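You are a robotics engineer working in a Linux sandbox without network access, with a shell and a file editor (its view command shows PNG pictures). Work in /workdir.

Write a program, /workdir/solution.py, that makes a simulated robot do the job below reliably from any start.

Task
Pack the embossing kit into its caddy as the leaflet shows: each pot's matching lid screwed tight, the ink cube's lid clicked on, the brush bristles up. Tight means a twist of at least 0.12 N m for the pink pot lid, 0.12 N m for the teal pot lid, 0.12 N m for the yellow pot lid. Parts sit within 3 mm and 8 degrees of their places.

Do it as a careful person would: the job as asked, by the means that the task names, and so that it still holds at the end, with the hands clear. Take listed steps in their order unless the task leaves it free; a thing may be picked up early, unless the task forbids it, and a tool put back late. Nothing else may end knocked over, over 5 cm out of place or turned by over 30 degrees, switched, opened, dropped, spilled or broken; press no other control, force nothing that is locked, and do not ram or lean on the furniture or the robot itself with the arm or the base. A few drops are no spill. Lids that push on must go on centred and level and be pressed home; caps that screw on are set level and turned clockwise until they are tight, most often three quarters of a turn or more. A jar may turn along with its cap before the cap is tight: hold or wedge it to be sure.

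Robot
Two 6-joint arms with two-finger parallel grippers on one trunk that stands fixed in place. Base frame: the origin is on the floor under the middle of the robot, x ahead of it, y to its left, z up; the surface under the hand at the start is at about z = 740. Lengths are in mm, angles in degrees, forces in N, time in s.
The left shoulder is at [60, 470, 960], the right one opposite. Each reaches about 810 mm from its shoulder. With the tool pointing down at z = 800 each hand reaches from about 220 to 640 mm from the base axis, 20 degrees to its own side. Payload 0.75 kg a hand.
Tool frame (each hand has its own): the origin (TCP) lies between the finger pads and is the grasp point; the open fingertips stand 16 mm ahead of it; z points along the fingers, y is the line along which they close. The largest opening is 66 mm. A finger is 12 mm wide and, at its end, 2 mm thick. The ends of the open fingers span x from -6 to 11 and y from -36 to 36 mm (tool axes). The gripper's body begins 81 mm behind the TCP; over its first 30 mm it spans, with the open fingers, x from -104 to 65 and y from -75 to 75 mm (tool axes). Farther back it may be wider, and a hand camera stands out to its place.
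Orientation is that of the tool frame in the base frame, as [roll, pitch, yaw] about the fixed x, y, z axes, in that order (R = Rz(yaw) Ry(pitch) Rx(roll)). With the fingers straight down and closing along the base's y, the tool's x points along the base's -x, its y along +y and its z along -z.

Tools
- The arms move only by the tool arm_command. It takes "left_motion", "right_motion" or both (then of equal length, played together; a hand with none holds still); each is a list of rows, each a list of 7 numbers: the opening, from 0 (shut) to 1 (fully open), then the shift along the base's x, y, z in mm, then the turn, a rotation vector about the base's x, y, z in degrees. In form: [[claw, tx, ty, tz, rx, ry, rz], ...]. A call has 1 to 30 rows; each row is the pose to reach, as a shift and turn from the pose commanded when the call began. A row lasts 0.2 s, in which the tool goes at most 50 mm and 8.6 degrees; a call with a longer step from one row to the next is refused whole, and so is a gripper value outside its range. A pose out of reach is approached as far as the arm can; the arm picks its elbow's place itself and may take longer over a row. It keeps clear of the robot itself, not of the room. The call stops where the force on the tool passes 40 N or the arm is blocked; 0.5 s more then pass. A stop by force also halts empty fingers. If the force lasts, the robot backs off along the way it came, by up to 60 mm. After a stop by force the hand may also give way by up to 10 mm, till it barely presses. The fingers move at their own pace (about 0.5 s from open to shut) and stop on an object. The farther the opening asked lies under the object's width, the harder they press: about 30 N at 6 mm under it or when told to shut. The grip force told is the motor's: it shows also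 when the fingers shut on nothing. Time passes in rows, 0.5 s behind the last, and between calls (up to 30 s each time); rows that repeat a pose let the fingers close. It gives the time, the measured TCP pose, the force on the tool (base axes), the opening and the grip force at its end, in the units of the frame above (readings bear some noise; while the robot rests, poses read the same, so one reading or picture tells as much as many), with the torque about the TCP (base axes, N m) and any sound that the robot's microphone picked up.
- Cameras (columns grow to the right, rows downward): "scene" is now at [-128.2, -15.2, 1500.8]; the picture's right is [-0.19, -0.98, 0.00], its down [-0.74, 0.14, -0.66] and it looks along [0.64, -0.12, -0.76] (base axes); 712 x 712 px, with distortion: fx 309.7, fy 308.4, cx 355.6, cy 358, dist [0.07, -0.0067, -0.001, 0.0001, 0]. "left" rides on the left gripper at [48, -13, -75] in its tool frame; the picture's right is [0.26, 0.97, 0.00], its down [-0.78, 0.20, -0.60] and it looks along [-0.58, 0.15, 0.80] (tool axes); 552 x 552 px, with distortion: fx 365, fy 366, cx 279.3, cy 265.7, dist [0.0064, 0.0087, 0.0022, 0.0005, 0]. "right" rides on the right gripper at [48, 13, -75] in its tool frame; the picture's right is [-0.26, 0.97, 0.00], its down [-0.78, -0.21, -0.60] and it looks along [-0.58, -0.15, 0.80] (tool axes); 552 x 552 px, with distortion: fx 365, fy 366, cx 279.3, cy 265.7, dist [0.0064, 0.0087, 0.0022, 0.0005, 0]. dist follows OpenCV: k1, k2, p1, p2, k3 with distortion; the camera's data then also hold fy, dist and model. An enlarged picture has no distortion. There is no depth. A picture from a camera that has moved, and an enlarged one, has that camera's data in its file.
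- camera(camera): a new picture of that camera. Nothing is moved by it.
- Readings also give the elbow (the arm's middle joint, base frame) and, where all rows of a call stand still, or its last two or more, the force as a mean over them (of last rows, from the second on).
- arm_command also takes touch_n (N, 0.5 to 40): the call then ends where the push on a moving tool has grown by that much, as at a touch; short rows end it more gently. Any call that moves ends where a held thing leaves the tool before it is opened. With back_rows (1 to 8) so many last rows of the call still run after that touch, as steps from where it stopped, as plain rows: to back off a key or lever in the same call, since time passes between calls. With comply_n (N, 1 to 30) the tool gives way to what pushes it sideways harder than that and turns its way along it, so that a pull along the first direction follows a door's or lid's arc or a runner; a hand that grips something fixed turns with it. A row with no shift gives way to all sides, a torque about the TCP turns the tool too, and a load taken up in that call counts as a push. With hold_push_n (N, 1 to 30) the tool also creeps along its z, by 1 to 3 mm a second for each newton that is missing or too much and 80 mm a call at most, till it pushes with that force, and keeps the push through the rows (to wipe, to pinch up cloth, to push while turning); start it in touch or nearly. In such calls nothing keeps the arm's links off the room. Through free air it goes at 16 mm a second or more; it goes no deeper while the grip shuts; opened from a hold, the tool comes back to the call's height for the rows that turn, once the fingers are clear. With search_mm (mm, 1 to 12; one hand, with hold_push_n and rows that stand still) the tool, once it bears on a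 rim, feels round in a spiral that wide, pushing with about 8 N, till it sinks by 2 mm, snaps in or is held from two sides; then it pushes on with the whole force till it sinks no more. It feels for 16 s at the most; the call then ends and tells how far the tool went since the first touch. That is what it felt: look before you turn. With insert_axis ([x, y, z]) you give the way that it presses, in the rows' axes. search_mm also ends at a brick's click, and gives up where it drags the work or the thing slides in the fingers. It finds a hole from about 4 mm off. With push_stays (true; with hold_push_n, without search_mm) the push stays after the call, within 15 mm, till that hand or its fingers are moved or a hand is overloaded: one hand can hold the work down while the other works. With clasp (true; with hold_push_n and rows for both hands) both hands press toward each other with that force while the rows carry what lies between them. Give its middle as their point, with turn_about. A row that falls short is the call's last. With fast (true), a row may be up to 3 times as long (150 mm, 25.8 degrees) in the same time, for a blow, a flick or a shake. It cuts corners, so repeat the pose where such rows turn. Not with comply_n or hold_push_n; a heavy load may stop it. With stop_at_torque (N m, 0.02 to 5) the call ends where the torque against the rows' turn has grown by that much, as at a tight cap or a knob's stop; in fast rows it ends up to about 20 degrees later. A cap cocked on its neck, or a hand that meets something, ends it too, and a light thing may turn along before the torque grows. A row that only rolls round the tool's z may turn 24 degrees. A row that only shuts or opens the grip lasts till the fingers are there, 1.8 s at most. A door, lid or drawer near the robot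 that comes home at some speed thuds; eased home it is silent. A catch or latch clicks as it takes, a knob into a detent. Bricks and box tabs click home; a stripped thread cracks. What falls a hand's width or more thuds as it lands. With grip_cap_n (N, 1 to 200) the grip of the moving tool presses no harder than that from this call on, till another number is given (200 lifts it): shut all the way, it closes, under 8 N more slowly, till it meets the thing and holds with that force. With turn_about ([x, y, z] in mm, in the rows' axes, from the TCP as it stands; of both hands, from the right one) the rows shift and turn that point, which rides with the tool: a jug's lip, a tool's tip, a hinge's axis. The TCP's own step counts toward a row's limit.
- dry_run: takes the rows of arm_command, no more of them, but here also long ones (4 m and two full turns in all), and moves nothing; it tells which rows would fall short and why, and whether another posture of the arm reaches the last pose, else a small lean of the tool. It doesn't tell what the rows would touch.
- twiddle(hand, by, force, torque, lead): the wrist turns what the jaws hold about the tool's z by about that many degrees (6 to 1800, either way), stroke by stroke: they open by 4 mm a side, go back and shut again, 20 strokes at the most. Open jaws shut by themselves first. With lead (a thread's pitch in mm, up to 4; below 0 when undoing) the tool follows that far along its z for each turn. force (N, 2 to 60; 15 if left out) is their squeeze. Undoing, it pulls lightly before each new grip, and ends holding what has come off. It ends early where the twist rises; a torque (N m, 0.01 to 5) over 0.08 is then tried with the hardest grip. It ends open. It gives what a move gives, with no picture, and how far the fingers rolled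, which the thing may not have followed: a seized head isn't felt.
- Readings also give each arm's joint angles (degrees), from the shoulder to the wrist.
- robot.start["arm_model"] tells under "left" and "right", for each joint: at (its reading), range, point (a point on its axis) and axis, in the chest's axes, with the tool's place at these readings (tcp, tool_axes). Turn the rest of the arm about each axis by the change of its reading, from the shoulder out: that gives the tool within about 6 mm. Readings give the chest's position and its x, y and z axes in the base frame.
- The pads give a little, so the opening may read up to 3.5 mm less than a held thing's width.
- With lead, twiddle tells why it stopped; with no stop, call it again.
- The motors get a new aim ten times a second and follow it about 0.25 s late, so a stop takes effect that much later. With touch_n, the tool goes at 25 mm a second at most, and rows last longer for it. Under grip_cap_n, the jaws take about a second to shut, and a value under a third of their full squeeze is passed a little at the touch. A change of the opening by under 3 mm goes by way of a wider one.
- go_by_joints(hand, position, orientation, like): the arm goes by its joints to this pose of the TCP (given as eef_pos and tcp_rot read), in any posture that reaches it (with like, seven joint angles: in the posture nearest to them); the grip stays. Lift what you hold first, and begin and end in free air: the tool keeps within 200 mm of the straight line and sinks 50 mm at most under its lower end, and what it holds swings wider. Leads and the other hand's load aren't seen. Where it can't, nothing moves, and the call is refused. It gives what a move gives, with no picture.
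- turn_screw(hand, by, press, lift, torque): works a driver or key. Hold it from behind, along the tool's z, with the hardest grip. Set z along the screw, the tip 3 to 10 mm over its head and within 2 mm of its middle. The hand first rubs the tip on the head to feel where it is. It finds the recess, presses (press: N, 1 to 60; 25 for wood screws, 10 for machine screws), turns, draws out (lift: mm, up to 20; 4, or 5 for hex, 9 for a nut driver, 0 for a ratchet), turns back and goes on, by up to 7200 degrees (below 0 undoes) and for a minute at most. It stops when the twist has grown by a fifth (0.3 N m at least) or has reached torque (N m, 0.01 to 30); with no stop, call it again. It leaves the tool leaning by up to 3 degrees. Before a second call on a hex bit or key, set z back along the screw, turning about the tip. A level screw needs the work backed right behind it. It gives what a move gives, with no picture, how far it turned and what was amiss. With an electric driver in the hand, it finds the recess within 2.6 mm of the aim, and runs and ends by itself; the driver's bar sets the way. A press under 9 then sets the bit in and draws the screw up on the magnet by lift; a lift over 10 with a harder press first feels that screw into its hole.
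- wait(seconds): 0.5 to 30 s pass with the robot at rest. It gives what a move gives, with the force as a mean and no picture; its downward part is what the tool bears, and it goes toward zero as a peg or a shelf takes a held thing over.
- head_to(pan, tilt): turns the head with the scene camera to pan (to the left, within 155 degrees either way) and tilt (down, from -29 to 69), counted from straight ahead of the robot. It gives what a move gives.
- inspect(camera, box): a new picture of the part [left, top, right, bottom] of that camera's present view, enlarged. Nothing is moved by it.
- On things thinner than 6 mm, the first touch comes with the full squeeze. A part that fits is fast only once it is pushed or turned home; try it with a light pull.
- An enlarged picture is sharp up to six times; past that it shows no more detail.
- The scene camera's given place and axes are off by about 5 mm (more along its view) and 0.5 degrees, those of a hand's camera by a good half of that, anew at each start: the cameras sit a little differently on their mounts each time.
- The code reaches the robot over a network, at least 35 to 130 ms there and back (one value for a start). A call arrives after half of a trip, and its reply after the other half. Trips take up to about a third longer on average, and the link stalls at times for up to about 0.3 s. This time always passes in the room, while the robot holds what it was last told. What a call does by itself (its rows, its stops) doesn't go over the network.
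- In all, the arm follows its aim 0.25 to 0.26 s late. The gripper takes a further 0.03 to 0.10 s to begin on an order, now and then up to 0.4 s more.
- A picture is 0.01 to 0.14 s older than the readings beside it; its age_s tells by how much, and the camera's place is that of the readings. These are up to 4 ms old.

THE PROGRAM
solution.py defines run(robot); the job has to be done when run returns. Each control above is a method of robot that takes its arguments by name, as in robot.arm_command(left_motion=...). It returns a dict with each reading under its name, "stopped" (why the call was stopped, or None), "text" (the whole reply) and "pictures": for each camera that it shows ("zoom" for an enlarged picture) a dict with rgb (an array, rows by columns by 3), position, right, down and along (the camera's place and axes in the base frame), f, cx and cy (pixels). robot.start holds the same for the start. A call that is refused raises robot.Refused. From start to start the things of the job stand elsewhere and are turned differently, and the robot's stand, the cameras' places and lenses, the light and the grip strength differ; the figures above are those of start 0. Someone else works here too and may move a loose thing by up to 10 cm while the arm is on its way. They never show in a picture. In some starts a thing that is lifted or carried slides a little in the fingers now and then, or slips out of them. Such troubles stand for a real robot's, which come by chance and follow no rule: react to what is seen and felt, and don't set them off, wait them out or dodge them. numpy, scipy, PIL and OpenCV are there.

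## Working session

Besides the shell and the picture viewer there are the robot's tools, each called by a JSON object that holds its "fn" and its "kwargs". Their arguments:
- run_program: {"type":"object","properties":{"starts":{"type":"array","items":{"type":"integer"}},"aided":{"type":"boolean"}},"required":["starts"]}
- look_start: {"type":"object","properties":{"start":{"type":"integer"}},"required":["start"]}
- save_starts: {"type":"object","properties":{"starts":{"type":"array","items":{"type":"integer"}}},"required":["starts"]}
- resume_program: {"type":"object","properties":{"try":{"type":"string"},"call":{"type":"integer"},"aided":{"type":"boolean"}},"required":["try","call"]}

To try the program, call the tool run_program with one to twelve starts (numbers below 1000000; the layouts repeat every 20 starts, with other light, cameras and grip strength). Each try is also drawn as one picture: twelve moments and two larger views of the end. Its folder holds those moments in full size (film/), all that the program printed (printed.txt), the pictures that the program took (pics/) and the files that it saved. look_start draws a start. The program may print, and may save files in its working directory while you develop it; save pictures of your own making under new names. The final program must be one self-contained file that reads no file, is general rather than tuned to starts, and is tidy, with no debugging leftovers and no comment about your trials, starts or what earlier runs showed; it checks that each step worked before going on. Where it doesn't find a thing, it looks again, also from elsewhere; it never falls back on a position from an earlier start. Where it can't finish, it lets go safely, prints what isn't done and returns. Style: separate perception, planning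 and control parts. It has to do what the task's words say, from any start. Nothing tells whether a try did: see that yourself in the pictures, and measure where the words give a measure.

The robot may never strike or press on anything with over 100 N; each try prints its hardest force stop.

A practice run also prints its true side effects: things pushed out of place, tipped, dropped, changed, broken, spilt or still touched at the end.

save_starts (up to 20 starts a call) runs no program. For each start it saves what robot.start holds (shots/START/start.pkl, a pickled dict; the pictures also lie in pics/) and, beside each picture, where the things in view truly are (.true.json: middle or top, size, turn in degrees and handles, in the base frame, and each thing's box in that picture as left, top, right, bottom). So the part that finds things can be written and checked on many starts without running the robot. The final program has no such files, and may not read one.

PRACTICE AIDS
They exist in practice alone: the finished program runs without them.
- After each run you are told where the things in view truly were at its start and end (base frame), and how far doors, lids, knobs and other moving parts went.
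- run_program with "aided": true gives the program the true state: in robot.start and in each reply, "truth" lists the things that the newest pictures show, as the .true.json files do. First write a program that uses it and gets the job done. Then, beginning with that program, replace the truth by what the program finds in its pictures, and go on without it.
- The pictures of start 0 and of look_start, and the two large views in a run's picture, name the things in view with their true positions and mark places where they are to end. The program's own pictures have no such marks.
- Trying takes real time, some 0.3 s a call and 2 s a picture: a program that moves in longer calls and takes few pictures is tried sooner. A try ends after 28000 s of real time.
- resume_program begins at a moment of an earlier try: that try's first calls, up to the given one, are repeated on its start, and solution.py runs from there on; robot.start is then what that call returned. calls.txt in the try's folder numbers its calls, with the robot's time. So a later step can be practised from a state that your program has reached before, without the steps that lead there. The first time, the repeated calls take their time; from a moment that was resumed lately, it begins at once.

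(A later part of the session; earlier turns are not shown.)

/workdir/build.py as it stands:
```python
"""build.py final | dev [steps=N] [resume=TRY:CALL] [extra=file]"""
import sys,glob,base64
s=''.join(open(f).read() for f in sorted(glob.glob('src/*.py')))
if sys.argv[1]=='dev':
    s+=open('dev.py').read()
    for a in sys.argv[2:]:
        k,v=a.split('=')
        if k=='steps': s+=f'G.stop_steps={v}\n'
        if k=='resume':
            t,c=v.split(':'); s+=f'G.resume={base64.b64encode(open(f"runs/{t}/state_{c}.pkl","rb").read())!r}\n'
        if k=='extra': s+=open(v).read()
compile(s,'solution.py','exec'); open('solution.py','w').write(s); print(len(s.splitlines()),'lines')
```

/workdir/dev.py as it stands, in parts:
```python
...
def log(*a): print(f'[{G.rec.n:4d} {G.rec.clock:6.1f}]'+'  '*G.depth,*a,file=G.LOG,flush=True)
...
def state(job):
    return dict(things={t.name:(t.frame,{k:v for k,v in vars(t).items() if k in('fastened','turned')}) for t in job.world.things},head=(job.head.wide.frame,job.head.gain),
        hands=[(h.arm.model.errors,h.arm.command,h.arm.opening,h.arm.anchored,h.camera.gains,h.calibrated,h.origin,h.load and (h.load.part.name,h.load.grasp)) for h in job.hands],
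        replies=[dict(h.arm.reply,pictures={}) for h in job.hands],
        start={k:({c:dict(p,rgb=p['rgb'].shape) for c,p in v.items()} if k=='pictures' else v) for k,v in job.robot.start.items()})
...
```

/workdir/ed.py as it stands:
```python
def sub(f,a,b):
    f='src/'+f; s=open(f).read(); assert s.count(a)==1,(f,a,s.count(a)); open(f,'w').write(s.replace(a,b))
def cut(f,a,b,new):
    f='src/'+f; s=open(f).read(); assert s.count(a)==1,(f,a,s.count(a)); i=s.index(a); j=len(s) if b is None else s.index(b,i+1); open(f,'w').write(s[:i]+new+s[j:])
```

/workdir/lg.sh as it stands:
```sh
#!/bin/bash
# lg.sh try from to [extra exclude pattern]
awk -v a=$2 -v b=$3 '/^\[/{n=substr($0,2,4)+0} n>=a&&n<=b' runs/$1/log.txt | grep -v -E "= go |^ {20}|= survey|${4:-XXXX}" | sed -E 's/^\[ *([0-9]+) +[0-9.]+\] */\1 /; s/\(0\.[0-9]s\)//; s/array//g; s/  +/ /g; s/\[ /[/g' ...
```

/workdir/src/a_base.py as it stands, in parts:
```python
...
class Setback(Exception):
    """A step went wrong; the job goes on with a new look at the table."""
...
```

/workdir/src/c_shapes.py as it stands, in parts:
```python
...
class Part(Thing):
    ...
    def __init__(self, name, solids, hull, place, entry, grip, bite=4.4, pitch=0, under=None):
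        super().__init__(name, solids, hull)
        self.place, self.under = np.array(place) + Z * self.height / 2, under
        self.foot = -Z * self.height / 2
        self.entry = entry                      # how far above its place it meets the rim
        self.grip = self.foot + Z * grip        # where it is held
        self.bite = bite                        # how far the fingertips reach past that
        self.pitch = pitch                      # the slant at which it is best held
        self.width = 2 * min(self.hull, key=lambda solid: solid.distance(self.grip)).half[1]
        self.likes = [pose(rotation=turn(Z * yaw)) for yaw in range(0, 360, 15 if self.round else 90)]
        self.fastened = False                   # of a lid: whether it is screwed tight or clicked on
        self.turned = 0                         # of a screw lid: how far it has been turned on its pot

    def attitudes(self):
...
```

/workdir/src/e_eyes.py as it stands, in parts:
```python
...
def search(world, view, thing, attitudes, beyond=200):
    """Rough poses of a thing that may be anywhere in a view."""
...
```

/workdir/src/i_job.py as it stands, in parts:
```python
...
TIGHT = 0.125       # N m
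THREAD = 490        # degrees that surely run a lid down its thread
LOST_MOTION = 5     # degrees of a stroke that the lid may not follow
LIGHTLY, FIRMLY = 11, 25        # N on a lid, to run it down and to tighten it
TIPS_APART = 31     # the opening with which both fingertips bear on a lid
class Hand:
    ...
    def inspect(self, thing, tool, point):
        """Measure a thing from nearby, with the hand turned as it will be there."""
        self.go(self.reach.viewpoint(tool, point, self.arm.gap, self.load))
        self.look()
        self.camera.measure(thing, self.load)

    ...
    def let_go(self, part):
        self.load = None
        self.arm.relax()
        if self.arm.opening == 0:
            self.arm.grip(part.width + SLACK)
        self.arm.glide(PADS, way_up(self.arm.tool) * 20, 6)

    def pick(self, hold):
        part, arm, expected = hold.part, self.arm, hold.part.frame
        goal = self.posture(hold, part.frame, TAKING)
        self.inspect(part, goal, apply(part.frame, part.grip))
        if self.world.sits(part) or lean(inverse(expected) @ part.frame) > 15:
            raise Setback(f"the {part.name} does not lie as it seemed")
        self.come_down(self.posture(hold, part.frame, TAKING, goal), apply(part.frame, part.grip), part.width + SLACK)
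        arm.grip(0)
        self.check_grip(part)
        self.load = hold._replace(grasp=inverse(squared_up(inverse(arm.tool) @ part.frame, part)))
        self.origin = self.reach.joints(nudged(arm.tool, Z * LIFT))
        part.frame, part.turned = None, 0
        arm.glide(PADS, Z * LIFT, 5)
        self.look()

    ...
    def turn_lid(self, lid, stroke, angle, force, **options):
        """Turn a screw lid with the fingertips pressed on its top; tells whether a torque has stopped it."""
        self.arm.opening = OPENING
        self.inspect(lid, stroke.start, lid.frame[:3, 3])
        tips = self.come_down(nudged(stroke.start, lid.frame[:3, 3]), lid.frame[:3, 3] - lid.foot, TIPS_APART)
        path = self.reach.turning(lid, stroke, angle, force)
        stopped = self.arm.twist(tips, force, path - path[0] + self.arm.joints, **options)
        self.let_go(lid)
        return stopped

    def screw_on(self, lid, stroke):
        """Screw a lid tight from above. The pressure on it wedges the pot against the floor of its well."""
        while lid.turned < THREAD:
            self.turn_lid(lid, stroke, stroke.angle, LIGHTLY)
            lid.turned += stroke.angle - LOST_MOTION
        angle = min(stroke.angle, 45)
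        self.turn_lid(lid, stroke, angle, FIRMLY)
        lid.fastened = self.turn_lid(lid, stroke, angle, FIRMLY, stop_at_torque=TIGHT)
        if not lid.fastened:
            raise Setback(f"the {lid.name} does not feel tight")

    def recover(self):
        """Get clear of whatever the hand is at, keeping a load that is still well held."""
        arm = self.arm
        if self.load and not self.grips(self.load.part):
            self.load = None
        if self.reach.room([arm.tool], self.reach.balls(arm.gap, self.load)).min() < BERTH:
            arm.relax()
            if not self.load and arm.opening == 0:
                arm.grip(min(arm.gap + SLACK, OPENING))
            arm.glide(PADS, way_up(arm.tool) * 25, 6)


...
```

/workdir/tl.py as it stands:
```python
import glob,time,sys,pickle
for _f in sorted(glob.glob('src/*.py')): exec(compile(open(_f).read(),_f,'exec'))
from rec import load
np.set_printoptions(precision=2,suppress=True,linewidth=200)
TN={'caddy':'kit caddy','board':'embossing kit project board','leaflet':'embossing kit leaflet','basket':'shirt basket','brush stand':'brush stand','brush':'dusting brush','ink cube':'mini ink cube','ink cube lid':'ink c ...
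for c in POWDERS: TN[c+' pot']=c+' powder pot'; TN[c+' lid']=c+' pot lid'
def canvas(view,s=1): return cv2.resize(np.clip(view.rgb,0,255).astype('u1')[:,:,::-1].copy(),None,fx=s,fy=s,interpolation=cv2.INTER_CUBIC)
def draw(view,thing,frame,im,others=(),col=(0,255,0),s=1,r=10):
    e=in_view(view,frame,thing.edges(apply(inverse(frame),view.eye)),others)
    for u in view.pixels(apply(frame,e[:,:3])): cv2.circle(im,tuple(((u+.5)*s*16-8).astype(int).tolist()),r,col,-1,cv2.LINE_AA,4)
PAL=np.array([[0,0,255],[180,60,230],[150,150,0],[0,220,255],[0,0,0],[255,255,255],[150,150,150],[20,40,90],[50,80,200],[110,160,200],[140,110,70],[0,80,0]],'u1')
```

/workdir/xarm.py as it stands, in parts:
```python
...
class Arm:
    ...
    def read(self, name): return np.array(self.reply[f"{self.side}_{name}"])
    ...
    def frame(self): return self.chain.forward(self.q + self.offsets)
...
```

```bash
cd /workdir && cat replay.py && cat > t9.py <<'E'
"""t9.py try : torque readings in the screwing strokes"""
import sys,re,numpy as np
np.set_printoptions(precision=2,suppress=True,linewidth=200)
L=open(f'runs/{sys.argv[1]}/log.txt').read().split('\n'); P=[]
vec=lambda s:np.array(s.split(),float)
for l in L:
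    m=re.search(r'= press ([\d.]+) at \[(.*?)\] F \[(.*?)\] M \[(.*?)\] q \[(.*?)\]',l)
    if m: P.append((float(m[1]),*[vec(m[i]) for i in (2,3,4,5)]))
    if 'screw_on' in l and '!!' not in l: print(l[14:].strip())
    if '= come_down' in l: P=[]
    m=re.search(r'let_go true \(array\(\[.*?\]\), (-?[\d.]+).* rel ([\d.]+)',l)
    if m and len(P)>1:
        print(l[1:5],int(P[0][0]),' | '.join(f'F {p[2].round()} M {p[3]}' for p in P),'yaw',m[1],'rel',m[2])
E
python t9.py 030_start8
```

```text
"""offline replay of a recorded try up to a call; then G.job is the program's state"""
exec(open('tl.py').read())
exec(compile(open('dev.py').read(),'dev.py','exec'))
class Done(BaseException): pass
class Replay:
    class Refused(Exception): pass
    def __init__(s,calls,first,last): s.calls=calls; s.n=first; s.last=last; s.start=next(c[2] for c in calls[first::-1] if 'left_tcp_rot' in c[2])
    def __getattr__(s,name):
        def call(**kw):
            s.n+=1
            if s.n>s.last or s.n>=len(s.calls): raise Done()
            n,k,r=s.calls[s.n]
            while n!=name and n=='arm_command': s.n+=1; G.rec.n+=1; n,k,r=s.calls[s.n]
            if n!=name:
                if name=='arm_command': s.n-=1; G.rec.n-=1; return next(c[2] for c in s.calls[s.n::-1] if c[0] in('arm_command','start'))
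                print('DIVERGED at',s.n,n,name); raise Done()
            if 'refused' in r: raise s.Refused(r['refused'])
            return r
        return call
_inst=False
def replay(d,last,first=None,out=None):
    """run from the last saved state at or before first (default: before last) up to call last"""
    global _inst
    if not _inst: instrument(); _inst=True
    calls=load(d); G.save=False; G.LOG=out or open('/dev/null','w'); G.depth=0
    ns=sorted(int(f.split('_')[-1][:-4]) for f in glob.glob(f'runs/{d}/state_*.pkl'))
    first=max(n for n in ns if n<=(last-1 if first is None else first))
    rec=Rec(Replay(calls,first,last)); rec.n=first
    for c in calls[:first+1]:
        for t in c[2].get('truth',[]): rec.truth[t['name']]=t
    G.job=restore(rec,pickle.load(open(f'runs/{d}/state_{first}.pkl','rb'))) if first else Job(rec)
    try: G.job.run()
    except Done: pass
    return G.job
screw_on left pink lid Stroke(left pitch -30 angle 45)
 245 11 F [ 3. -4. 12.] M [-0.4  -0.24  0.04] | F [-14.   9.  10.] M [-0.13 -0.34  0.2 ] | F [10. -8.  5.] M [ 0.22  0.21 -0.11] yaw 44.0 rel 239.0
 258 11 F [-0.  0. 13.] M [-0.44 -0.27  0.04] | F [-13.   9.  11.] M [-0.13 -0.25  0.14] | F [ 4. -4.  5.] M [ 0.18  0.16 -0.11] yaw -6.0 rel 288.0
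 272 11 F [ 3. -4. 13.] M [-0.28 -0.33  0.01] | F [-15.  10.  13.] M [-0.05 -0.07  0.15] | F [-17.  12.   5.] M [-0.08 -0.02  0.07] yaw -53.0 rel 334.0
 289 11 F [ 4. -5. 13.] M [-0.29 -0.35 -0.04] | F [-13.   8.  11.] M [-0.12 -0.35  0.18] | F [-21.  14.   3.] M [-0.23 -0.16  0.14] yaw -105.0 rel 24.0
 302 11 F [ 6. -6. 12.] M [-0.32 -0.21  0.03] | F [-14.   8.  11.] M [-0.11 -0.37  0.17] | F [ 6. -6.  5.] M [ 0.23  0.13 -0.09] yaw -155.0 rel 74.0
 315 11 F [-3.  2. 14.] M [-0.42 -0.22  0.04] | F [-15.  10.  12.] M [-0.05 -0.12  0.2 ] | F [-20.  14.   4.] M [-0.16 -0.02  0.11] yaw 155.0 rel 123.0
 331 11 F [ 3. -3. 13.] M [-0.33 -0.38  0.03] | F [-11.   7.  10.] M [-0.12 -0.37  0.2 ] | F [-21.  14.   3.] M [-0.17 -0.23  0.08] yaw 104.0 rel 174.0
 347 11 F [ 10. -10.  14.] M [-0.3  -0.32  0.01] | F [-13.   9.  11.] M [-0.13 -0.24  0.14] | F [12. -8.  6.] M [ 0.26  0.35 -0.14] yaw 54.0 rel 223.0
 363 11 F [ 8. -8. 13.] M [-0.16 -0.25  0.02] | F [-6.  4.  9.] M [-0.07 -0.2   0.15] | F [12. -9.  5.] M [ 0.13  0.36 -0.17] yaw 14.0 rel 259.0
 381 11 F [ 3. -2. 13.] M [-0.29 -0.41  0.04] | F [-13.   9.  11.] M [-0.1  -0.27  0.21] | F [ 8. -6.  7.] M [ 0.11  0.24 -0.06] yaw -8.0 rel 262.0
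 394 11 F [ 5. -7. 14.] M [-0.23 -0.37  0.02] | F [-14.   9.  11.] M [-0.14 -0.28  0.21] | F [-17.  11.   4.] M [0.02 0.06 0.01] yaw -30.0 rel 263.0
 406 11 F [ 5. -5. 14.] M [-0.24 -0.37  0.02] | F [-14.   9.  12.] M [-0.11 -0.27  0.27] | F [-6.  4.  4.] M [-0.03  0.1   0.05] yaw -62.0 rel 263.0
 419 11 F [ 3. -3. 13.] M [-0.28 -0.4   0.03] | F [-13.   9.  11.] M [-0.09 -0.24  0.19] | F [ 6. -4.  6.] M [ 0.23  0.31 -0.15] yaw -89.0 rel 263.0
 433 25 F [ 7. -6. 25.] M [-0.46 -0.4   0.03] | F [-18.  10.  23.] M [ 0.   -0.01  0.19] | F [-13.   8.   7.] M [ 0.06  0.3  -0.05] yaw -111.0 rel 275.0
 447 25 F [ 2. -3. 27.] M [-0.4  -0.43  0.  ] | F [ 0. -4. 24.] M [0.11 0.2  0.08] | F [-11.   8.   7.] M [ 0.1   0.42 -0.15] yaw -126.0 rel 278.0
screw_on left pink lid Stroke(left pitch -30 angle 50)
 466 25 F [ 18. -17.  27.] M [-0.4  -0.32  0.04] | F [-16.   8.  24.] M [-0.02 -0.11  0.29] | F [ 9. -6. 10.] M [ 0.34  0.46 -0.2 ] yaw -143.0 rel 278.0
 480 25 F [ 9. -9. 27.] M [-0.44 -0.32  0.03] | F [-16.   9.  23.] M [-0.15 -0.08  0.25] | F [-17.  13.   6.] M [ 0.02 -0.01  0.07] yaw -161.0 rel 278.0
screw_on left pink lid Stroke(left pitch -30 angle 50)
 499 25 F [ 13. -11.  28.] M [-0.49 -0.35 -0.01] | F [-17.  10.  24.] M [-0.06 -0.08  0.22] | F [ 2. -3.  7.] M [ 0.26  0.28 -0.16] yaw -180.0 rel 278.0
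 512 25 F [11. -9. 27.] M [-0.53 -0.37  0.07] | F [-2. -3. 25.] M [0.12 0.24 0.09] | F [-14.  10.   8.] M [-0.06  0.19  0.03] yaw 162.0 rel 278.0
screw_on left pink lid Stroke(left pitch -30 angle 50)
 531 25 F [ 8. -7. 28.] M [-0.42 -0.37  0.05] | F [-2. -2. 25.] M [0.05 0.1  0.17] | F [ 6. -5. 10.] M [ 0.27  0.55 -0.18] yaw 146.0 rel 278.0
 546 25 F [ 9. -9. 26.] M [-0.4  -0.48  0.  ] | F [-18.  11.  24.] M [-0.03 -0.06  0.21] | F [-20.  13.   6.] M [-0.14 -0.03  0.1 ] yaw 131.0 rel 278.0
screw_on left pink lid Stroke(left pitch -30 angle 45)
 566 25 F [ 15. -14.  26.] M [-0.49 -0.31  0.02] | F [-18.  10.  25.] M [-0.17  0.01  0.28] | F [-20.  15.   4.] M [-0.15 -0.02  0.11] yaw 114.0 rel 278.0
 579 25 F [ 5. -4. 26.] M [-0.54 -0.29  0.01] | F [-16.  10.  23.] M [-0.07 -0.11  0.23] | F [13. -9.  8.] M [ 0.32  0.48 -0.19] yaw 100.0 rel 278.0
screw_on left pink lid Stroke(left pitch -30 angle 45)
 599 25 F [ 8. -8. 26.] M [-0.49 -0.36  0.04] | F [-6.  3. 25.] M [-0.03  0.02  0.21] | F [ 7. -5.  8.] M [ 0.25  0.4  -0.2 ] yaw 80.0 rel 278.0
 612 25 F [ 7. -5. 28.] M [-0.55 -0.31 -0.01] | F [-18.  10.  23.] M [-0.1  -0.13  0.29] | F [ 9. -7. 10.] M [ 0.34  0.48 -0.16] yaw 61.0 rel 278.0
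screw_on left pink lid Stroke(left pitch -30 angle 45)
 631 25 F [ 13. -11.  27.] M [-0.51 -0.34  0.03] | F [-16.   9.  23.] M [-0.17 -0.11  0.29] | F [-20.  15.   5.] M [ 0.09  0.16 -0.03] yaw 47.0 rel 278.0
 645 25 F [ 8. -8. 28.] M [-0.51 -0.38 -0.02] | F [-18.  11.  24.] M [-0.05 -0.12  0.25] | F [-7.  6.  7.] M [ 0.06  0.36 -0.07] yaw 25.0 rel 278.0
screw_on left pink lid Stroke(left pitch -30 angle 45)
screw_on left pink lid Stroke(left pitch -30 angle 45)
 683 25 F [ 15. -14.  27.] M [-0.53 -0.33  0.  ] | F [-18.  10.  24.] M [-0.04 -0.07  0.23] | F [10. -7.  9.] M [ 0.35  0.47 -0.16] yaw 7.0 rel 278.0
 696 25 F [ 16. -14.  27.] M [-0.32 -0.14 -0.02] | F [-17.  10.  24.] M [-0.04 -0.06  0.23] | F [-17.  12.   6.] M [ 0.19  0.21 -0.06] yaw -9.0 rel 278.0
screw_on left pink lid Stroke(left pitch -30 angle 45)
 715 25 F [ 18. -18.  26.] M [-0.5  -0.38  0.05] | F [-2. -2. 26.] M [0.07 0.11 0.18] | F [-3.  1.  8.] M [ 0.26  0.25 -0.15] yaw -29.0 rel 279.0
 728 25 F [ 5. -5. 28.] M [-0.42 -0.43  0.  ] | F [-17.   8.  25.] M [-0.01  0.08  0.25] | F [-20.  14.   5.] M [-0.08  0.12  0.02] yaw -50.0 rel 278.0
screw_on right teal lid Stroke(right pitch -20 angle 50)
 786 11 F [-1. -4. 12.] M [ 0.21 -0.21  0.04] | F [-14. -16.  10.] M [ 0.23 -0.13  0.12] | F [11. 11.  8.] M [-0.37  0.3  -0.04] yaw -144.0 rel 128.0
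 798 11 F [ 9.  8. 14.] M [-0.23  0.2   0.03] | F [-14. -16.  10.] M [ 0.19 -0.11  0.11] | F [-19. -21.   3.] M [ 0.13 -0.16  0.05] yaw 160.0 rel 182.0
 812 11 F [10.  9. 15.] M [-0.11  0.09  0.03] | F [-13. -15.  10.] M [ 0.22 -0.13  0.1 ] | F [16. 15. 10.] M [-0.36  0.39 -0.1 ] yaw 103.0 rel 237.0
 825 11 F [14. 12. 15.] M [-0.09  0.05  0.03] | F [-13. -15.   9.] M [ 0.27 -0.18  0.11] | F [-15. -16.   3.] M [ 0.13 -0.15  0.08] yaw 48.0 rel 291.0
 839 11 F [ 9.  7. 14.] M [-0.12  0.08  0.01] | F [-13. -15.  11.] M [ 0.2  -0.15  0.13] | F [-18. -21.   3.] M [ 0.2  -0.15  0.04] yaw -8.0 rel 346.0
 851 11 F [13. 10. 15.] M [-0.19  0.23  0.04] | F [-14. -16.   8.] M [ 0.19 -0.12  0.11] | F [-18. -20.   1.] M [ 0.2  -0.2   0.11] yaw -64.0 rel 41.0
 863 11 F [ 3.  2. 12.] M [ 0.17 -0.2   0.  ] | F [-13. -14.   9.] M [ 0.38 -0.23  0.1 ] | F [-16. -17.   3.] M [ 0.12 -0.21  0.11] yaw -120.0 rel 96.0
 878 11 F [-6. -6. 11.] M [ 0.24 -0.31 -0.01] | F [-13. -13.   9.] M [ 0.36 -0.23  0.09] | F [-2. -2.  5.] M [ 0.17 -0.13  0.08] yaw -171.0 rel 145.0
 891 11 F [ 9.  6. 13.] M [-0.04  0.1  -0.01] | F [-13. -16.  10.] M [ 0.25 -0.18  0.17] | F [-12. -13.   4.] M [ 0.02 -0.14  0.05] yaw 157.0 rel 146.0
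 906 11 F [-2. -1. 11.] M [ 0.08 -0.15  0.  ] | F [-13. -15.  10.] M [ 0.25 -0.2   0.15] | F [-11. -11.   3.] M [ 0.16 -0.01  0.1 ] yaw 106.0 rel 146.0
 918 11 F [ 4.  3. 13.] M [-0.04 -0.05  0.05] | F [-13. -15.   9.] M [ 0.23 -0.14  0.17] | F [11. 12.  9.] M [-0.34  0.31 -0.07] yaw 62.0 rel 147.0
 934 25 F [ 7.  6. 23.] M [ 0.25 -0.46  0.  ] | F [-13. -16.  21.] M [ 0.08 -0.1   0.19] | F [11. 10.  8.] M [-0.44  0.44 -0.03] yaw 22.0 rel 160.0
 949 25 F [-10.  -9.  20.] M [ 0.23 -0.44  0.02] | F [-11. -16.  21.] M [ 0.05 -0.05  0.2 ] | F [ -9. -12.   6.] M [-0.05 -0.03  0.06] yaw -16.0 rel 161.0
screw_on right teal lid Stroke(right pitch -20 angle 60)
 969 25 F [ 7.  6. 22.] M [ 0.23 -0.46  0.04] | F [-12. -16.  21.] M [ 0.12 -0.05  0.18] | F [10. 11.  9.] M [-0.47  0.4  -0.1 ] yaw -43.0 rel 161.0
 982 25 F [22. 20. 25.] M [-0.09 -0.01  0.03] | F [-11. -17.  22.] M [0.03 0.   0.2 ] | F [4. 3. 8.] M [-0.33  0.32 -0.12] yaw -76.0 rel 161.0
screw_on right teal lid Stroke(right pitch -10 angle 55)
1001 25 F [ 3.  1. 23.] M [-0.19  0.12  0.06] | F [-15. -15.  20.] M [ 0.28 -0.13  0.1 ] | F [-20. -20.   3.] M [ 0.07 -0.23  0.03] yaw -129.0 rel 163.0
1016 25 F [ 6.  6. 23.] M [-0.06 -0.04  0.02] | F [-15. -16.  21.] M [ 0.26 -0.16  0.12] | F [1. 0. 7.] M [-0.25  0.08  0.02] yaw 173.0 rel 163.0
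screw_on right teal lid Stroke(right pitch -20 angle 70)
1035 25 F [ 1. -1. 24.] M [ 0.2  -0.49 -0.02] | F [-10. -14.  22.] M [ 0.13 -0.09  0.22] | F [-3. -4.  8.] M [-0.26  0.16  0.  ] yaw 151.0 rel 163.0
1047 25 F [ 5.  5. 24.] M [ 0.24 -0.55 -0.03] | F [ -9. -13.  21.] M [ 0.11 -0.13  0.17] | F [ 0. -2.  8.] M [-0.34  0.37 -0.08] yaw 115.0 rel 163.0
screw_on right teal lid Stroke(right pitch -20 angle 75)
1065 25 F [ 3.  2. 24.] M [ 0.27 -0.47 -0.01] | F [-11. -14.  22.] M [ 0.13 -0.08  0.19] | F [7. 7. 9.] M [-0.35  0.17 -0.06] yaw 81.0 rel 162.0
1079 25 F [-0. -1. 24.] M [ 0.24 -0.45 -0.06] | F [-10. -12.  24.] M [ 0.02 -0.06  0.21] | F [-3. -5.  7.] M [-0.42  0.24 -0.03] yaw 47.0 rel 163.0
screw_on right teal lid Stroke(right pitch -10 angle 60)
1097 25 F [-5. -4. 23.] M [ 0.09 -0.37  0.04] | F [ 7.  4. 26.] M [-0.28  0.27  0.07] | F [-20. -20.   2.] M [ 0.09 -0.24  0.04] yaw -9.0 rel 163.0
1110 25 F [ 8.  8. 22.] M [ 0.08 -0.32  0.01] | F [-14. -15.  20.] M [ 0.17 -0.06  0.15] | F [-6. -6.  5.] M [-0.27  0.09  0.02] yaw -66.0 rel 163.0
screw_on right teal lid Stroke(right pitch -10 angle 60)
1130 25 F [12. 10. 24.] M [ 0.28 -0.23 -0.02] | F [-14. -16.  21.] M [ 0.1  -0.08  0.11] | F [-20. -20.   3.] M [-0.03 -0.09  0.  ] yaw -119.0 rel 163.0
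1143 25 F [10. 10. 24.] M [-0.28  0.07  0.02] | F [-16. -16.  21.] M [ 0.1  -0.05  0.16] | F [6. 6. 6.] M [-0.33  0.22 -0.03] yaw -174.0 rel 163.0
screw_on right teal lid Stroke(right pitch -20 angle 75)
1161 25 F [12.  9. 24.] M [ 0.11 -0.41  0.03] | F [-10. -14.  22.] M [ 0.09 -0.08  0.18] | F [-0. -2.  6.] M [-0.36  0.34 -0.05] yaw 155.0 rel 163.0
1174 25 F [ 5.  5. 22.] M [ 0.22 -0.43  0.01] | F [-10. -14.  21.] M [ 0.11 -0.1   0.2 ] | F [-10. -11.   7.] M [-0.25  0.21 -0.08] yaw 123.0 rel 163.0
screw_on right teal lid Stroke(right pitch -10 angle 65)
1192 25 F [ 6.  5. 23.] M [ 0.12 -0.26  0.  ] | F [-14. -14.  21.] M [ 0.09 -0.01  0.13] | F [15. 14. 11.] M [-0.4   0.47 -0.02] yaw 70.0 rel 163.0
1207 25 F [ 8.  6. 23.] M [ 0.12 -0.36  0.06] | F [10.  8. 10.] M [-0.27  0.33  0.03] yaw 25.0 rel 163.0
screw_on right yellow lid Stroke(right pitch 0 angle 280)
1263 11 F [ 1.  0. 14.] M [ 0.12 -0.11  0.  ] | F [ 5.  4. 16.] M [-0.02  0.05  0.07] | F [-12.  -9.   2.] M [ 0.17 -0.26 -0.02] yaw -93.0 rel 60.0
1281 11 F [-4. -4. 13.] M [ 0.29 -0.18  0.  ] | F [-11.  -9.  12.] M [ 0.26 -0.33  0.09] | F [-5. -4.  4.] M [-0.06  0.05  0.04] yaw -16.0 rel 220.0
1295 25 F [ 7.  4. 25.] M [0.12 0.06 0.06] | F [17. 12. 28.] M [-0.35  0.07  0.16] | F [-17. -14.   3.] M [ 0.11 -0.38  0.05] yaw -73.0 rel 230.0
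1311 25 F [ 5.  4. 27.] M [0.13 0.05 0.02] | F [ 0. -1.  5.] M [ 0.11 -0.32  0.01] yaw -73.0 rel 230.0
```

```bash
cd /workdir && grep -E "screw_on|= measure (pink|teal|yellow) (lid|pot)" runs/030_start8/log.txt | awk -v a=200 '{n=substr($0,2,4)+0} n>=a' | grep -v '!!' | sed -E 's/^\[ *([0-9]+) +[0-9.]+\] */\1 /; s/\(0\.[0-9]s\)//; s/array//g; s/  +/ /g; s/\[ /[/g; s/= measure//; s/doubt 0.00//' | cut -c1-150 | awk 'NR<32 || (NR>48 && NR<70) || NR>88'
```

```text
200  pink lid sup 0.98 like 1.00 shown 1.00  at [541.9 -268.6 755.1] lean 0.0 ERR [-0.5 -0.9 0.1] tilt 0 
211  pink pot sup 0.89 like 0.47 shown 0.74  at [522. 15.9 780.2] lean 0.0 ERR [-0. -1. 0.2] tilt 0 
231 screw_on left pink lid Stroke(left pitch -30 angle 45)
234  pink lid sup 0.93 like 0.91 shown 1.00  at [521.7 15.6 805.5] lean 0.0 ERR [-0.5 0.2 0.5] tilt 0 
247  pink lid sup 0.93 like 0.91 shown 1.00  at [521.1 17.1 805.3] lean 0.0 ERR [0.5 1.2 1.3] tilt 0 
260  pink lid sup 0.95 like 0.93 shown 1.00  at [520.9 17.3 804.6] lean 0.0 ERR [-0. -0. 0.6] tilt 0 
274  pink lid sup 0.95 like 0.93 shown 1.00  at [521.1 16.9 804.3] lean 0.0 ERR [-0. -0. 1.3] tilt 0 
291  pink lid sup 0.93 like 0.97 shown 1.00  at [520.5 18. 803.9] lean 0.0 ERR [-0. -0. 0.9] tilt 0 
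304  pink lid sup 0.94 like 0.97 shown 1.00  at [520.4 18. 803.4] lean 0.0 ERR [-0. -0. 0.4] tilt 0 
317  pink lid sup 0.95 like 0.97 shown 1.00  at [520.3 18.1 803.2] lean 0.0 ERR [-0. -0. 1.2] tilt 0 
333  pink lid sup 0.91 like 0.99 shown 1.00  at [519.6 18.7 802.7] lean 0.0 ERR [1. -0. 0.7] tilt 0 
349  pink lid sup 0.92 like 1.00 shown 1.00  at [519.8 18.3 802.4] lean 0.0 ERR [-0. -0. 1.4] tilt 0 
365  pink lid sup 0.91 like 0.99 shown 1.00  at [518.6 18.7 802. ] lean 0.0 ERR [-1. 1. 1.1] tilt 0 
383  pink lid sup 0.89 like 0.99 shown 1.00  at [519. 18.7 802.1] lean 0.0 ERR [-0. -0. 1.1] tilt 0 
396  pink lid sup 0.90 like 0.99 shown 1.00  at [518.6 18.9 801.9] lean 0.0 ERR [-0. -0. 0.9] tilt 0 
408  pink lid sup 0.89 like 0.99 shown 1.00  at [518.2 18.9 801.8] lean 0.0 ERR [-0. 1. 0.8] tilt 0 
421  pink lid sup 0.91 like 0.97 shown 1.00  at [518.4 19.1 801.8] lean 0.0 ERR [-0. -0. 0.9] tilt 0 
435  pink lid sup 0.90 like 0.97 shown 1.00  at [517.8 21.7 801.8] lean 0.0 ERR [-0. -1. 0.8] tilt 0 
452 screw_on left pink lid Stroke(left pitch -30 angle 50)
455  pink lid sup 0.92 like 0.95 shown 1.00  at [517.9 22. 801.8] lean 0.0 ERR [0. -1. 0.8] tilt 0 
468  pink lid sup 0.90 like 0.93 shown 1.00  at [517.9 21.5 801.9] lean 0.0 ERR [-1. -1. 1.] tilt 0 
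485 screw_on left pink lid Stroke(left pitch -30 angle 50)
488  pink lid sup 0.94 like 0.91 shown 1.00  at [517.6 22.2 801.8] lean 0.0 ERR [-1. -1. 0.8] tilt 0 
501  pink lid sup 0.93 like 0.88 shown 1.00  at [517.7 22.3 801.8] lean 0.0 ERR [-1. -1. 0.8] tilt 0 
517 screw_on left pink lid Stroke(left pitch -30 angle 50)
520  pink lid sup 0.90 like 0.86 shown 1.00  at [517.5 22.2 801.5] lean 0.0 ERR [-1. -0. 0.5] tilt 0 
533  pink lid sup 0.90 like 0.86 shown 1.00  at [517.9 22.3 801.8] lean 0.0 ERR [-1. -1. 0.8] tilt 0 
551 screw_on left pink lid Stroke(left pitch -30 angle 45)
554  pink lid sup 0.87 like 0.86 shown 1.00  at [520.1 21.5 801.7] lean 0.0 ERR [0.6 -0.8 0.8] tilt 0 
568  pink lid sup 0.91 like 0.86 shown 1.00  at [519.9 21.6 801.9] lean 0.0 ERR [-0.4 -0.8 1. ] tilt 0 
584 screw_on left pink lid Stroke(left pitch -30 angle 45)
788  teal lid sup 0.85 like 0.88 shown 1.00  at [522.8 -48.4 803.4] lean 0.0 ERR [0.1 -0. -0.6] tilt 0 
800  teal lid sup 0.83 like 0.90 shown 1.00  at [522.9 -48.4 803.1] lean 0.0 ERR [0.1 -0. -0.8] tilt 0 
814  teal lid sup 0.82 like 0.86 shown 1.00  at [522.9 -48.8 802.8] lean 0.0 ERR [0.1 -1. -0.1] tilt 0 
827  teal lid sup 0.79 like 0.88 shown 1.00  at [522.3 -49.2 802.2] lean 0.0 ERR [-0.9 -0.1 -0.8] tilt 0 
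841  teal lid sup 0.81 like 0.87 shown 1.00  at [522.2 -49.2 801.9] lean 0.0 ERR [-0.9 -0.1 -0. ] tilt 0 
853  teal lid sup 0.80 like 0.89 shown 1.00  at [521.7 -49.6 801.3] lean 0.0 ERR [0.1 -0. -0.7] tilt 0 
865  teal lid sup 0.80 like 0.87 shown 1.00  at [521.5 -50. 800.7] lean 0.0 ERR [-1. 0.9 -0.2] tilt 0 
880  teal lid sup 0.82 like 0.88 shown 1.00  at [521. -49.9 800.3] lean 0.0 ERR [-0.9 -0.1 -0.6] tilt 0 
893  teal lid sup 0.80 like 0.85 shown 1.00  at [521.6 -49.9 800.2] lean 0.0 ERR [-0.9 -0.1 -0.8] tilt 0 
908  teal lid sup 0.80 like 0.90 shown 1.00  at [520.9 -50.4 800.2] lean 0.0 ERR [-0.9 -0.1 -0.8] tilt 0 
920  teal lid sup 0.83 like 0.89 shown 1.00  at [521. -50.4 800.3] lean 0.0 ERR [0.1 -0. -0.7] tilt 0 
936  teal lid sup 0.82 like 0.88 shown 1.00  at [519.5 -51.4 800.2] lean 0.0 ERR [0.1 -1. -0.8] tilt 0 
954 screw_on right teal lid Stroke(right pitch -20 angle 60)
957  teal lid sup 0.84 like 0.87 shown 1.00  at [514.5 -56. 800.2] lean 0.0 ERR [0.6 -0. -0.8] tilt 0 
971  teal lid sup 0.83 like 0.86 shown 1.00  at [513.3 -57.4 800. ] lean 0.0 ERR [0.7 -1. -0.9] tilt 0 
987 screw_on right teal lid Stroke(right pitch -10 angle 55)
990  teal lid sup 0.82 like 0.90 shown 1.00  at [509.5 -59.9 800.1] lean 0.0 ERR [-0.3 -1.1 -0.9] tilt 0 
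1003  teal lid sup 0.93 like 0.90 shown 1.00  at [509.6 -60.2 800.1] lean 0.0 ERR [0.7 -1. -0.9] tilt 0 
1021 screw_on right teal lid Stroke(right pitch -20 angle 70)
1023  teal lid sup 0.83 like 0.90 shown 1.00  at [509. -60. 800.2] lean 0.0 ERR [0.6 -0. -0.8] tilt 0 
1037  teal lid sup 0.83 like 0.91 shown 1.00  at [509.7 -59.6 800.1] lean 0.0 ERR [-0.4 -0.1 -0.8] tilt 0 
1267  yellow lid sup 0.91 like 0.99 shown 1.00  at [502.3 -130.6 802.4] lean 0.0 ERR [0.6 -0.7 0.4] tilt 0 
1285  yellow lid sup 0.89 like 0.99 shown 1.00  at [501.4 -131.1 801. ] lean 0.0 ERR [0.5 0.3 0.1] tilt 0 
1297  yellow lid sup 0.92 like 1.00 shown 1.00  at [501. -130.4 800.6] lean 0.0 ERR [0.5 0.3 -0.4] tilt 0 
```

```bash
cd /workdir && cat t3.py; time python t3.py 2>&1 | cut -c1-260 | tail -60
```

```text
"""offline planning test on the worlds that t4.py found"""
import sys; ARG=sys.argv[1:]; sys.argv=['x']
exec(open('t4.py').read().split("if __name__")[0])
def world_of(s):
    w=World()
    for t,f in zip(w.things,pickle.load(open(f'/tmp/w{s}.pkl','rb')).values()): t.frame=f
    return w,[Reach(w,ArmModel(load(D[s])[0][2],h)) for h in('left','right')]
def pitch(g): return round(np.degrees(np.arctan2(g[2,0],-g[2,2])))
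def plan(s):
    w,RS=world_of(s); t0=time.time(); o=[str([len([*r.lookouts(w.caddy.frame[:3,3],280)]) for r in RS])]
    for p in w.parts:
        o.append('|'+''.join(x[0] for x in p.name.split()))
        try:
            while p.frame is not None:
                hs=usable(all_holds(p,RS),p.frame,TAKING)
                if not hs: raise Setback('nohold')
                h,rest=route(w,RS,hs); o.append('%s%d(%.1f)'%(h.reach.model.side[0].upper(),pitch(h.grasp),h.cost)); r=h.reach
                a=r.posture(h,p.frame,TAKING)[1]; q=r.viewpoint(a,apply(p.frame,p.grip),66); r.path(r.parked,q,66); r.path(q,r.joints(raised(a,14)),66)
                p.frame=None; b=r.posture(h,w.place_of(p) if rest is None else rest,LEAVING)[1]
                q=r.viewpoint(b,apply(b@inverse(h.grasp),p.foot+Z*p.entry),p.width,h); r.path(r.joints(raised(a,24)),q,p.width,h); r.path(q,r.joints(raised(b,p.entry+10)),p.width,h)
                p.frame=rest
        except Setback as e: o.append('FAIL '+str(e))
        p.frame=w.place_of(p)
        if p in w.lids:
            S=[(m,r.model.side[0],pitch(f),int(a)) for r in RS for m,_,f,a in r.strokes(p)]; o.append('s%s%d/%d'%max(S)[1:] if S else 'NOSTROKE')
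    return ' '.join([s,*o,'%.0fs'%(time.time()-t0)])
if __name__=='__main__':
    with Pool(2) as p:
        for o in p.imap(plan,ARG or [str(s) for s in range(20,40)]): print(o,flush=True)
20 [29, 179] |pp R-20(0.7) |tp R0(0.1) |yp L40(2.9) |pl R0(0.3) sr0/280 |tl R0(0.1) sr0/280 |yl L-20(1.1) sr0/280 |ic R0(0.7) |icl R10(0.6) |b R-20(0.8) 5s
21 [147, 72] |pp L0(0.1) |tp L0(0.1) |yp L40(2.7) |pl R-20(0.8) sl0/280 |tl R-30(1.7) sl0/280 |yl R0(0.1) L-20(1.3) sl0/280 |ic L0(0.9) |icl R10(0.8) |b R-30(1.3) 6s
22 [22, 194] |pp R0(0.0) |tp R-20(0.6) |yp L-30(2.0) |pl R0(0.1) sr0/280 |tl R0(0.1) sr0/280 |yl R0(0.4) sr0/280 |ic L0(0.0) R0(0.7) |icl R10(0.7) |b R-20(0.8) 6s
23 [129, 79] |pp L-20(0.7) |tp L-30(0.8) |yp L0(0.0) |pl R-20(0.8) sr0/280 |tl R-20(1.2) sl0/280 |yl R-30(1.8) sl0/280 |ic R-30(2.2) |icl R-30(1.6) |b R-40(2.7) 4s
24 [162, 148] |pp L0(0.1) |tp L0(0.0) |yp L-10(0.3) |pl L-20(1.7) sl0/280 |tl R-20(0.7) sl0/280 |yl R-20(0.9) sl-10/60 |ic R-30(1.4) R0(0.7) |icl R0(0.3) |b R-20(0.8) 6s
25 [69, 193] |pp L-10(0.3) |tp R-20(0.6) |yp R-30(1.3) |pl R0(0.1) sr0/280 |tl R10(0.5) sr0/280 |yl R10(0.6) sr0/280 |ic L-20(2.2) |icl R0(0.5) |b R-20(0.9) 6s
26 [31, 124] |pp L0(0.0) R-20(0.6) |tp R0(0.1) |yp L-20(0.6) |pl R0(0.1) sr0/280 |tl R0(0.3) sr0/280 |yl R-10(0.4) sr-10/70 |ic L0(0.0) R-20(1.4) |icl R-10(0.9) |b R-30(1.2) 7s
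27 [111, 136] |pp L-40(2.3) |tp L-20(0.8) |yp L0(0.1) |pl R0(0.3) sr0/280 |tl R0(0.1) sr0/280 |yl R0(0.3) sr0/280 |ic L-20(2.9) |icl R-20(1.5) |b R-20(0.8) 5s
28 [48, 120] |pp L-20(1.0) |tp L-40(2.6) |yp L0(0.0) R-10(0.1) |pl R-30(1.5) sl-30/40 |tl R-20(0.9) sr-20/50 |yl R0(0.4) sr0/280 |ic L30(2.2) |icl R-10(0.6) |b R-20(0.8) 6s
29 [99, 138] |pp L40(2.7) |tp L-20(0.8) |yp L-40(2.5) |pl R30(1.6) sl0/280 |tl R-10(0.5) sr-10/70 |yl R0(0.1) sr0/280 |ic L0(1.0) |icl R10(0.6) |b R-20(0.9) 5s
30 [127, 49] |pp L-10(0.4) |tp L-20(0.5) |yp L-20(1.0) |pl R-20(0.6) L-10(0.4) sl-10/75 |tl L-20(0.8) sl-20/55 |yl R-20(1.0) sr-20/50 |ic L0(0.8) |icl L-20(0.8) |b R-20(0.8) 6s
31 [97, 69] |pp L-10(0.3) |tp L-20(0.9) |yp L-40(2.5) |pl L-20(0.7) sl-10/60 |tl L-20(1.1) sl-30/45 |yl R-20(1.0) sr-20/45 |ic L0(1.1) |icl R-30(3.3) |b R-20(0.7) 4s
32 [49, 141] |pp L-20(0.9) |tp L-40(2.6) |yp R0(0.0) |pl R-20(1.0) sr-30/50 |tl R10(0.7) sr-10/80 |yl R0(0.1) sr0/280 |ic L-20(2.2) |icl R0(0.3) |b R-20(0.8) 5s
33 [132, 167] |pp L-10(0.5) |tp L0(0.1) |yp L0(0.0) |pl R-20(0.9) sr0/280 |tl R-20(0.5) sr0/280 |yl R20(1.0) sl0/280 |ic L20(2.0) |icl R0(0.2) |b R-20(0.8) 5s
34 [44, 163] |pp R0(0.1) |tp L-30(1.6) |yp L20(0.8) |pl R0(0.1) sr0/280 |tl R0(0.1) sr0/280 |yl R0(0.2) sr0/280 |ic L0(0.1) R0(0.8) |icl R0(0.5) |b R-20(0.8) 6s
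35 [54, 182] |pp R-10(0.3) |tp R-10(0.2) |yp R-30(1.3) |pl R-10(0.5) sr-10/85 |tl R10(0.5) sr0/280 |yl R0(0.1) sr0/280 |ic L-20(2.1) |icl R0(0.2) |b R-20(0.9) 6s
36 [14, 233] |pp L-10(0.2) R-20(0.6) |tp R10(0.2) |yp R-10(0.3) |pl R-30(1.5) sr0/280 |tl R10(0.4) sr0/280 |yl R0(0.3) sr0/280 |ic R0(0.7) |icl R0(0.1) |b R-10(0.9) 7s
37 [49, 81] |pp L-40(2.7) |tp R-20(0.6) |yp L-20(0.5) |pl R0(0.3) sr0/280 |tl R-20(0.9) sr-20/55 |yl R-30(1.5) sl-10/60 |ic L0(0.0) R-30(2.1) |icl R30(1.6) |b R-40(2.4) 5s
38 [109, 186] |pp L0(0.0) |tp L-10(0.2) |yp L-20(0.6) |pl R0(0.3) sr0/280 |tl L-40(2.9) sr0/280 |yl R-10(0.5) sr-10/85 |ic L20(1.7) |icl R0(0.2) |b R-20(0.8) 5s
39 [36, 114] |pp L-30(1.3) |tp L-20(0.7) R-20(0.7) |yp L-20(0.5) R-10(0.2) |pl R-30(1.7) sl-40/40 |tl R-20(0.8) sr-30/55 |yl R-10(0.5) sr-10/75 |ic R-20(1.4) |icl R10(0.8) |b R-20(0.8) 6s
real	0m59.454s
user	1m54.238s
sys	0m0.194s
```

```bash
cd /workdir && W=190 ./lg.sh 030_start8 165 200 "home_in|= lower|= grip|calibrate|come_down|>>|= press"; W=190 ./lg.sh 030_start8 1312 1375 "home_in|= lower|= grip|calibrate|come_down|>>|= press"
```

```text
173 = grasp_on change [0. -0.1 -0.8 -0.4 -0. 0.1] sup [0.87, 0.87, 0.36, 0.87, 0.87, 0.87, 0.24] at [351.6 8.1 793.7] lean 0.1 ERR [1. -0.8 0.5] tilt 0 
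173 put right None
175 = grasp_on change [0.1 0. -0.1 -0.1 0. -0. ] sup [0.89, 0.89, 0.42, 0.89, 0.89, 0.89, 0.25] at [520.2 -123.8 874.8] lean 0.3 ERR [0.8 -0.4 0.8] tilt 0 
175 = measure caddy sup 0.86 like 0.75 shown 0.25 doubt 0.00 at [489.5 -54.8 760. ] lean 0.0 yaw -90.4 TRUE (([498., -56., 760.]), -90.0, 0) 
175 hover right <[520. -125. 780.1] lean 0> <[521.6 -123.1 789. ] lean 170> 25
177 = grasp_on change [0. 0. -0. 0. -0. -0.] sup [0.88, 0.88, 0.39, 0.88, 0.88, 0.88, 0.23] at [520.5 -124.7 806.8] lean 0.3 ERR [-0.3 0.5 -0.3] tilt 0 
186 = let_go true (([529., -127., 780.]), -25.0, 0) in caddy [71. 31. 20.] 
186 STEP
192 carry pink lid
192 pick right Hold(pink lid,right,pitch -30,cost 1.5)
194 !! measure the pink lid is not where it was
194 STEP
198 carry pink lid
198 pick right Hold(pink lid,right,pitch -30,cost 1.5)
200 = measure pink lid sup 0.98 like 1.00 shown 1.00 doubt 0.00 at [541.9 -268.6 755.1] lean 0.0 ERR [-0.5 -0.9 0.1] tilt 0 
1316 carry ink cube
1316 pick left Hold(ink cube,left,pitch 20,cost 1.7)
1318 = measure ink cube sup 0.94 like 0.59 shown 1.00 doubt 0.00 at [440.3 211.7 763.2] lean 0.0 ERR [1. -0.7 0.2] tilt 0 
1325 = grasp_on change [0.4 0.2 -0.5 0.5 2.9 0. ] sup [0.89, 0.89, 0.89, 0.88, 0.89, 0.89, 0.46] at [440.7 211.4 785. ] lean 2.2 ERR [1.4 -1.3 -0. ] tilt 1 
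1325 put left None
1328 = grasp_on change [-0. -0.1 -1.9 0.1 -2.9 0.1] sup [0.78, 0.78, 0.69, 0.78, 0.78, 0.78, 0.77] at [397.7 -16.7 860.2] lean 3.2 ERR [0.5 -1.3 2.1] tilt 3 
1328 = measure caddy sup 0.93 like 0.77 shown 0.45 doubt 0.00 at [474.3 -59. 760.5] lean 0.0 yaw -92.9 TRUE (([483., -62., 760.]), -93.0, 0) 
1328 hover left <[443.2 -21.4 770.8] lean 0> <[438. -20.9 787.6] lean 163> 25
1328 !! hover the hand has no room at the ink cube
1328 STEP
1328 carry_on left
1334 = grasp_on change [-0. 0. 1.9 0.1 3. 0. ] sup [0.88, 0.88, 0.88, 0.88, 0.88, 0.88, 0.38] at [439.2 210.7 786. ] lean 2.7 ERR [1.1 -0.8 0. ] tilt 0 
1334 put left <[351.3 8.4 763.2] lean 0>
1334 hover left <[351.3 8.4 763.2] lean 0> <[356.6 11.1 773.8] lean 163> 25
1336 = grasp_on change [-0.1 -0.3 -0.8 -0.8 -2.5 -0.5] sup [0.76, 0.77, 0.51, 0.42, 0.77, 0.76, 0.47] at [351.4 9.6 787. ] lean 3.2 ERR [1.2 0.5 0.9] tilt 3 
1349 = let_go true (([358., 6., 763.]), 120.0, 0) in caddy [-61.36 -128.39 3. ] 
1349 STEP
1356 carry ink cube
1356 pick right Hold(ink cube,right,pitch -10,cost 1.1)
1359 = measure ink cube sup 0.81 like 0.22 shown 1.00 doubt 0.00 at [350.2 8.6 763.1] lean 0.1 ERR [0.1 0.2 0. ] tilt 0 
1371 = grasp_on change [-0.1 -0.1 0.4 -0.4 0.3 -0. ] sup [0.8, 0.8, 0.57, 0.8, 0.8, 0.8, 0.6] at [349.2 6.2 780.5] lean 0.9 ERR [0.5 0.3 -0.6] tilt 1 
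1371 put right None
1373 = grasp_on change [0.1 -0. -0.2 -0.1 0. 0.1] sup [0.84, 0.84, 0.44, 0.83, 0.84, 0.84, 0.45] at [443. -21. 866.6] lean 0.3 ERR [-0.3 -0. -0.4] tilt 0 
1373 = measure caddy sup 0.74 like 0.84 shown 0.15 doubt 0.00 at [475.5 -58.8 759.5] lean 0.0 yaw -92.6 TRUE (([483., -62., 760.]), -93.0, 0) 
1373 hover right <[444.1 -21.3 769.7] lean 0> <[443.7 -21.3 789.1] lean 170> 25
1375 = grasp_on change [-0. 0. -0. -0.1 -0.1 -0.1] sup [0.83, 0.83, 0.62, 0.83, 0.83, 0.57, 0.57] at [444.7 -21.3 799.6] lean 0.3 ERR [0.3 -0.4 0.1] tilt 0 
```

```bash
cd /workdir && for d in 027_start13 028_start8 029_start0 030_start8; do echo $d; grep -E "screw_on|= measure (pink|teal|yellow) lid|carry " runs/$d/log.txt | grep -v '!!' | sed -E 's/.*screw_on.*/|/; s/.*carry (.*)/\n\1:/; s/.*at \[ *[-0-9.]+ +[-0-9.]+ +([0-9.]+) *\].*/\1/' | tr '\n' ' ' | sed 's/  /\n/g' | grep lid: | grep -v cube | cut -c1-200; done
```

```text
027_start13
 pink lid: 755.1 | 804.1 802.6 800.5
 teal lid: 751.9 | 802.8 800.6 799.3
 yellow lid: 755.1 | 804. 802.5 800.7
028_start8
 pink lid: 755.2 | 804.8 804.3 804. 804. 803.2 802.5 802.5 802.6 802.2 801.9 799.9 802. 800. 799.4 798.9 | 801.4 801.4 | 801. 800.7 801. 799.5
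 teal lid: 754.9 | 804.2 803.3 803.2 802.7 802.5 802.3 802.4 802.1 801.2 | 802.5 799.6 | 801.3 801. 798.9 796.8 | 800.1 800.3 | 799.9 | 800.4 | 800. | 800.3
 yellow lid: 754.9 | 804. 802.4 800.9
029_start0
 pink lid: 755.2 | 804.8 803.1 801.5
 teal lid: 754.9 | 803.6 801.6 800.1
 yellow lid: 755. | 804.3 802.7 800.9
030_start8
 pink lid:
 pink lid: 755.1 | 805.5 805.3 804.6 804.3 803.9 803.4 803.2 802.7 802.4 802. 802.1 801.9 801.8 801.8 801.8 | 801.8 801.9 | 801.8 801.8 | 801.5 801.8 | 801.7 801.9 | 801.7 801.7 | 801.5 801.8 | 801.7 
 teal lid: 754.8 | 804. 803.4 803.1 802.8 802.2 801.9 801.3 800.7 800.3 800.2 800.2 800.3 800.2 | 800.2 800. | 800.1 800.1 | 800.2 800.1 | 800.4 800.3 | 800. 799.7 | 800. 800. | 800.5 800. | 800.1 799
 yellow lid: 754.9 | 804.3 802.4 801. 800.6
```

```bash
cd /workdir && cat > /tmp/e.py <<'E'
from ed import *
sub('i_job.py','''LOST_MOTION = 5     # degrees of a stroke that the lid may not follow
''','')
sub('i_job.py','''        part.frame, part.turned = None, 0
''','''        part.frame, part.turned, part.heights = None, 0, []
''')
sub('i_job.py','''        self.inspect(lid, stroke.start, lid.frame[:3, 3])
''','''        self.inspect(lid, stroke.start, lid.frame[:3, 3])
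        lid.heights.append(lid.frame[2, 3])
''')
cut('i_job.py','''    def screw_on(self, lid, stroke):''','''    def recover(self):''','''    def screw_on(self, lid, stroke):
        """Screw a lid tight from above. The pressure on it wedges the pot against the floor of its well.

        Firmly wedged, the pot turns along only at well over the twist that is asked for. Where the joints'
        friction hides that twist, the lid is therefore tight once firm strokes sink it no further.
        """
        while lid.turned < THREAD:
            self.turn_lid(lid, stroke, stroke.angle, LIGHTLY)
            lid.turned += stroke.angle
        angle = min(stroke.angle, 45)
        self.turn_lid(lid, stroke, angle, FIRMLY)
        felt = self.turn_lid(lid, stroke, angle, FIRMLY, stop_at_torque=TIGHT)
        sunk = np.array(lid.heights) - lid.heights[-1]
        lid.fastened = sunk[0] > 2 and (felt or sunk[-3] < 0.4)
        if not lid.fastened:
            raise Setback(f"the {lid.name} is not tight yet")

''')
sub('c_shapes.py','''        self.turned = 0                         # of a screw lid: how far it has been turned on its pot
''','''        self.turned = 0                         # of a screw lid: how far it has been turned on its pot,
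        self.heights = []                       # and how high it was seen before each stroke
''')
E
PYTHONPATH=. python /tmp/e.py && sed -i "s/in('fastened','turned')/in('fastened','turned','heights')/" dev.py && python build.py dev
cat > sm.sh <<'E'
#!/bin/bash
# sm.sh try : short summary
grep -E "screw_on|let_go.*rel|twist True|!!|>>|pick |hunt|put_back|Trace" runs/$1/log.txt | sed -E 's/^\[ *([0-9]+) +[0-9.]+\] */\1 /; s/\(0\.[0-9]s\)//; s/array//g; s/  +/ /g; s/\[ /[/g; s/in caddy \[[^]]*\]//; s/= let_go true//' | cut -c1-130
E
chmod +x sm.sh
```

```text
1926 lines
```

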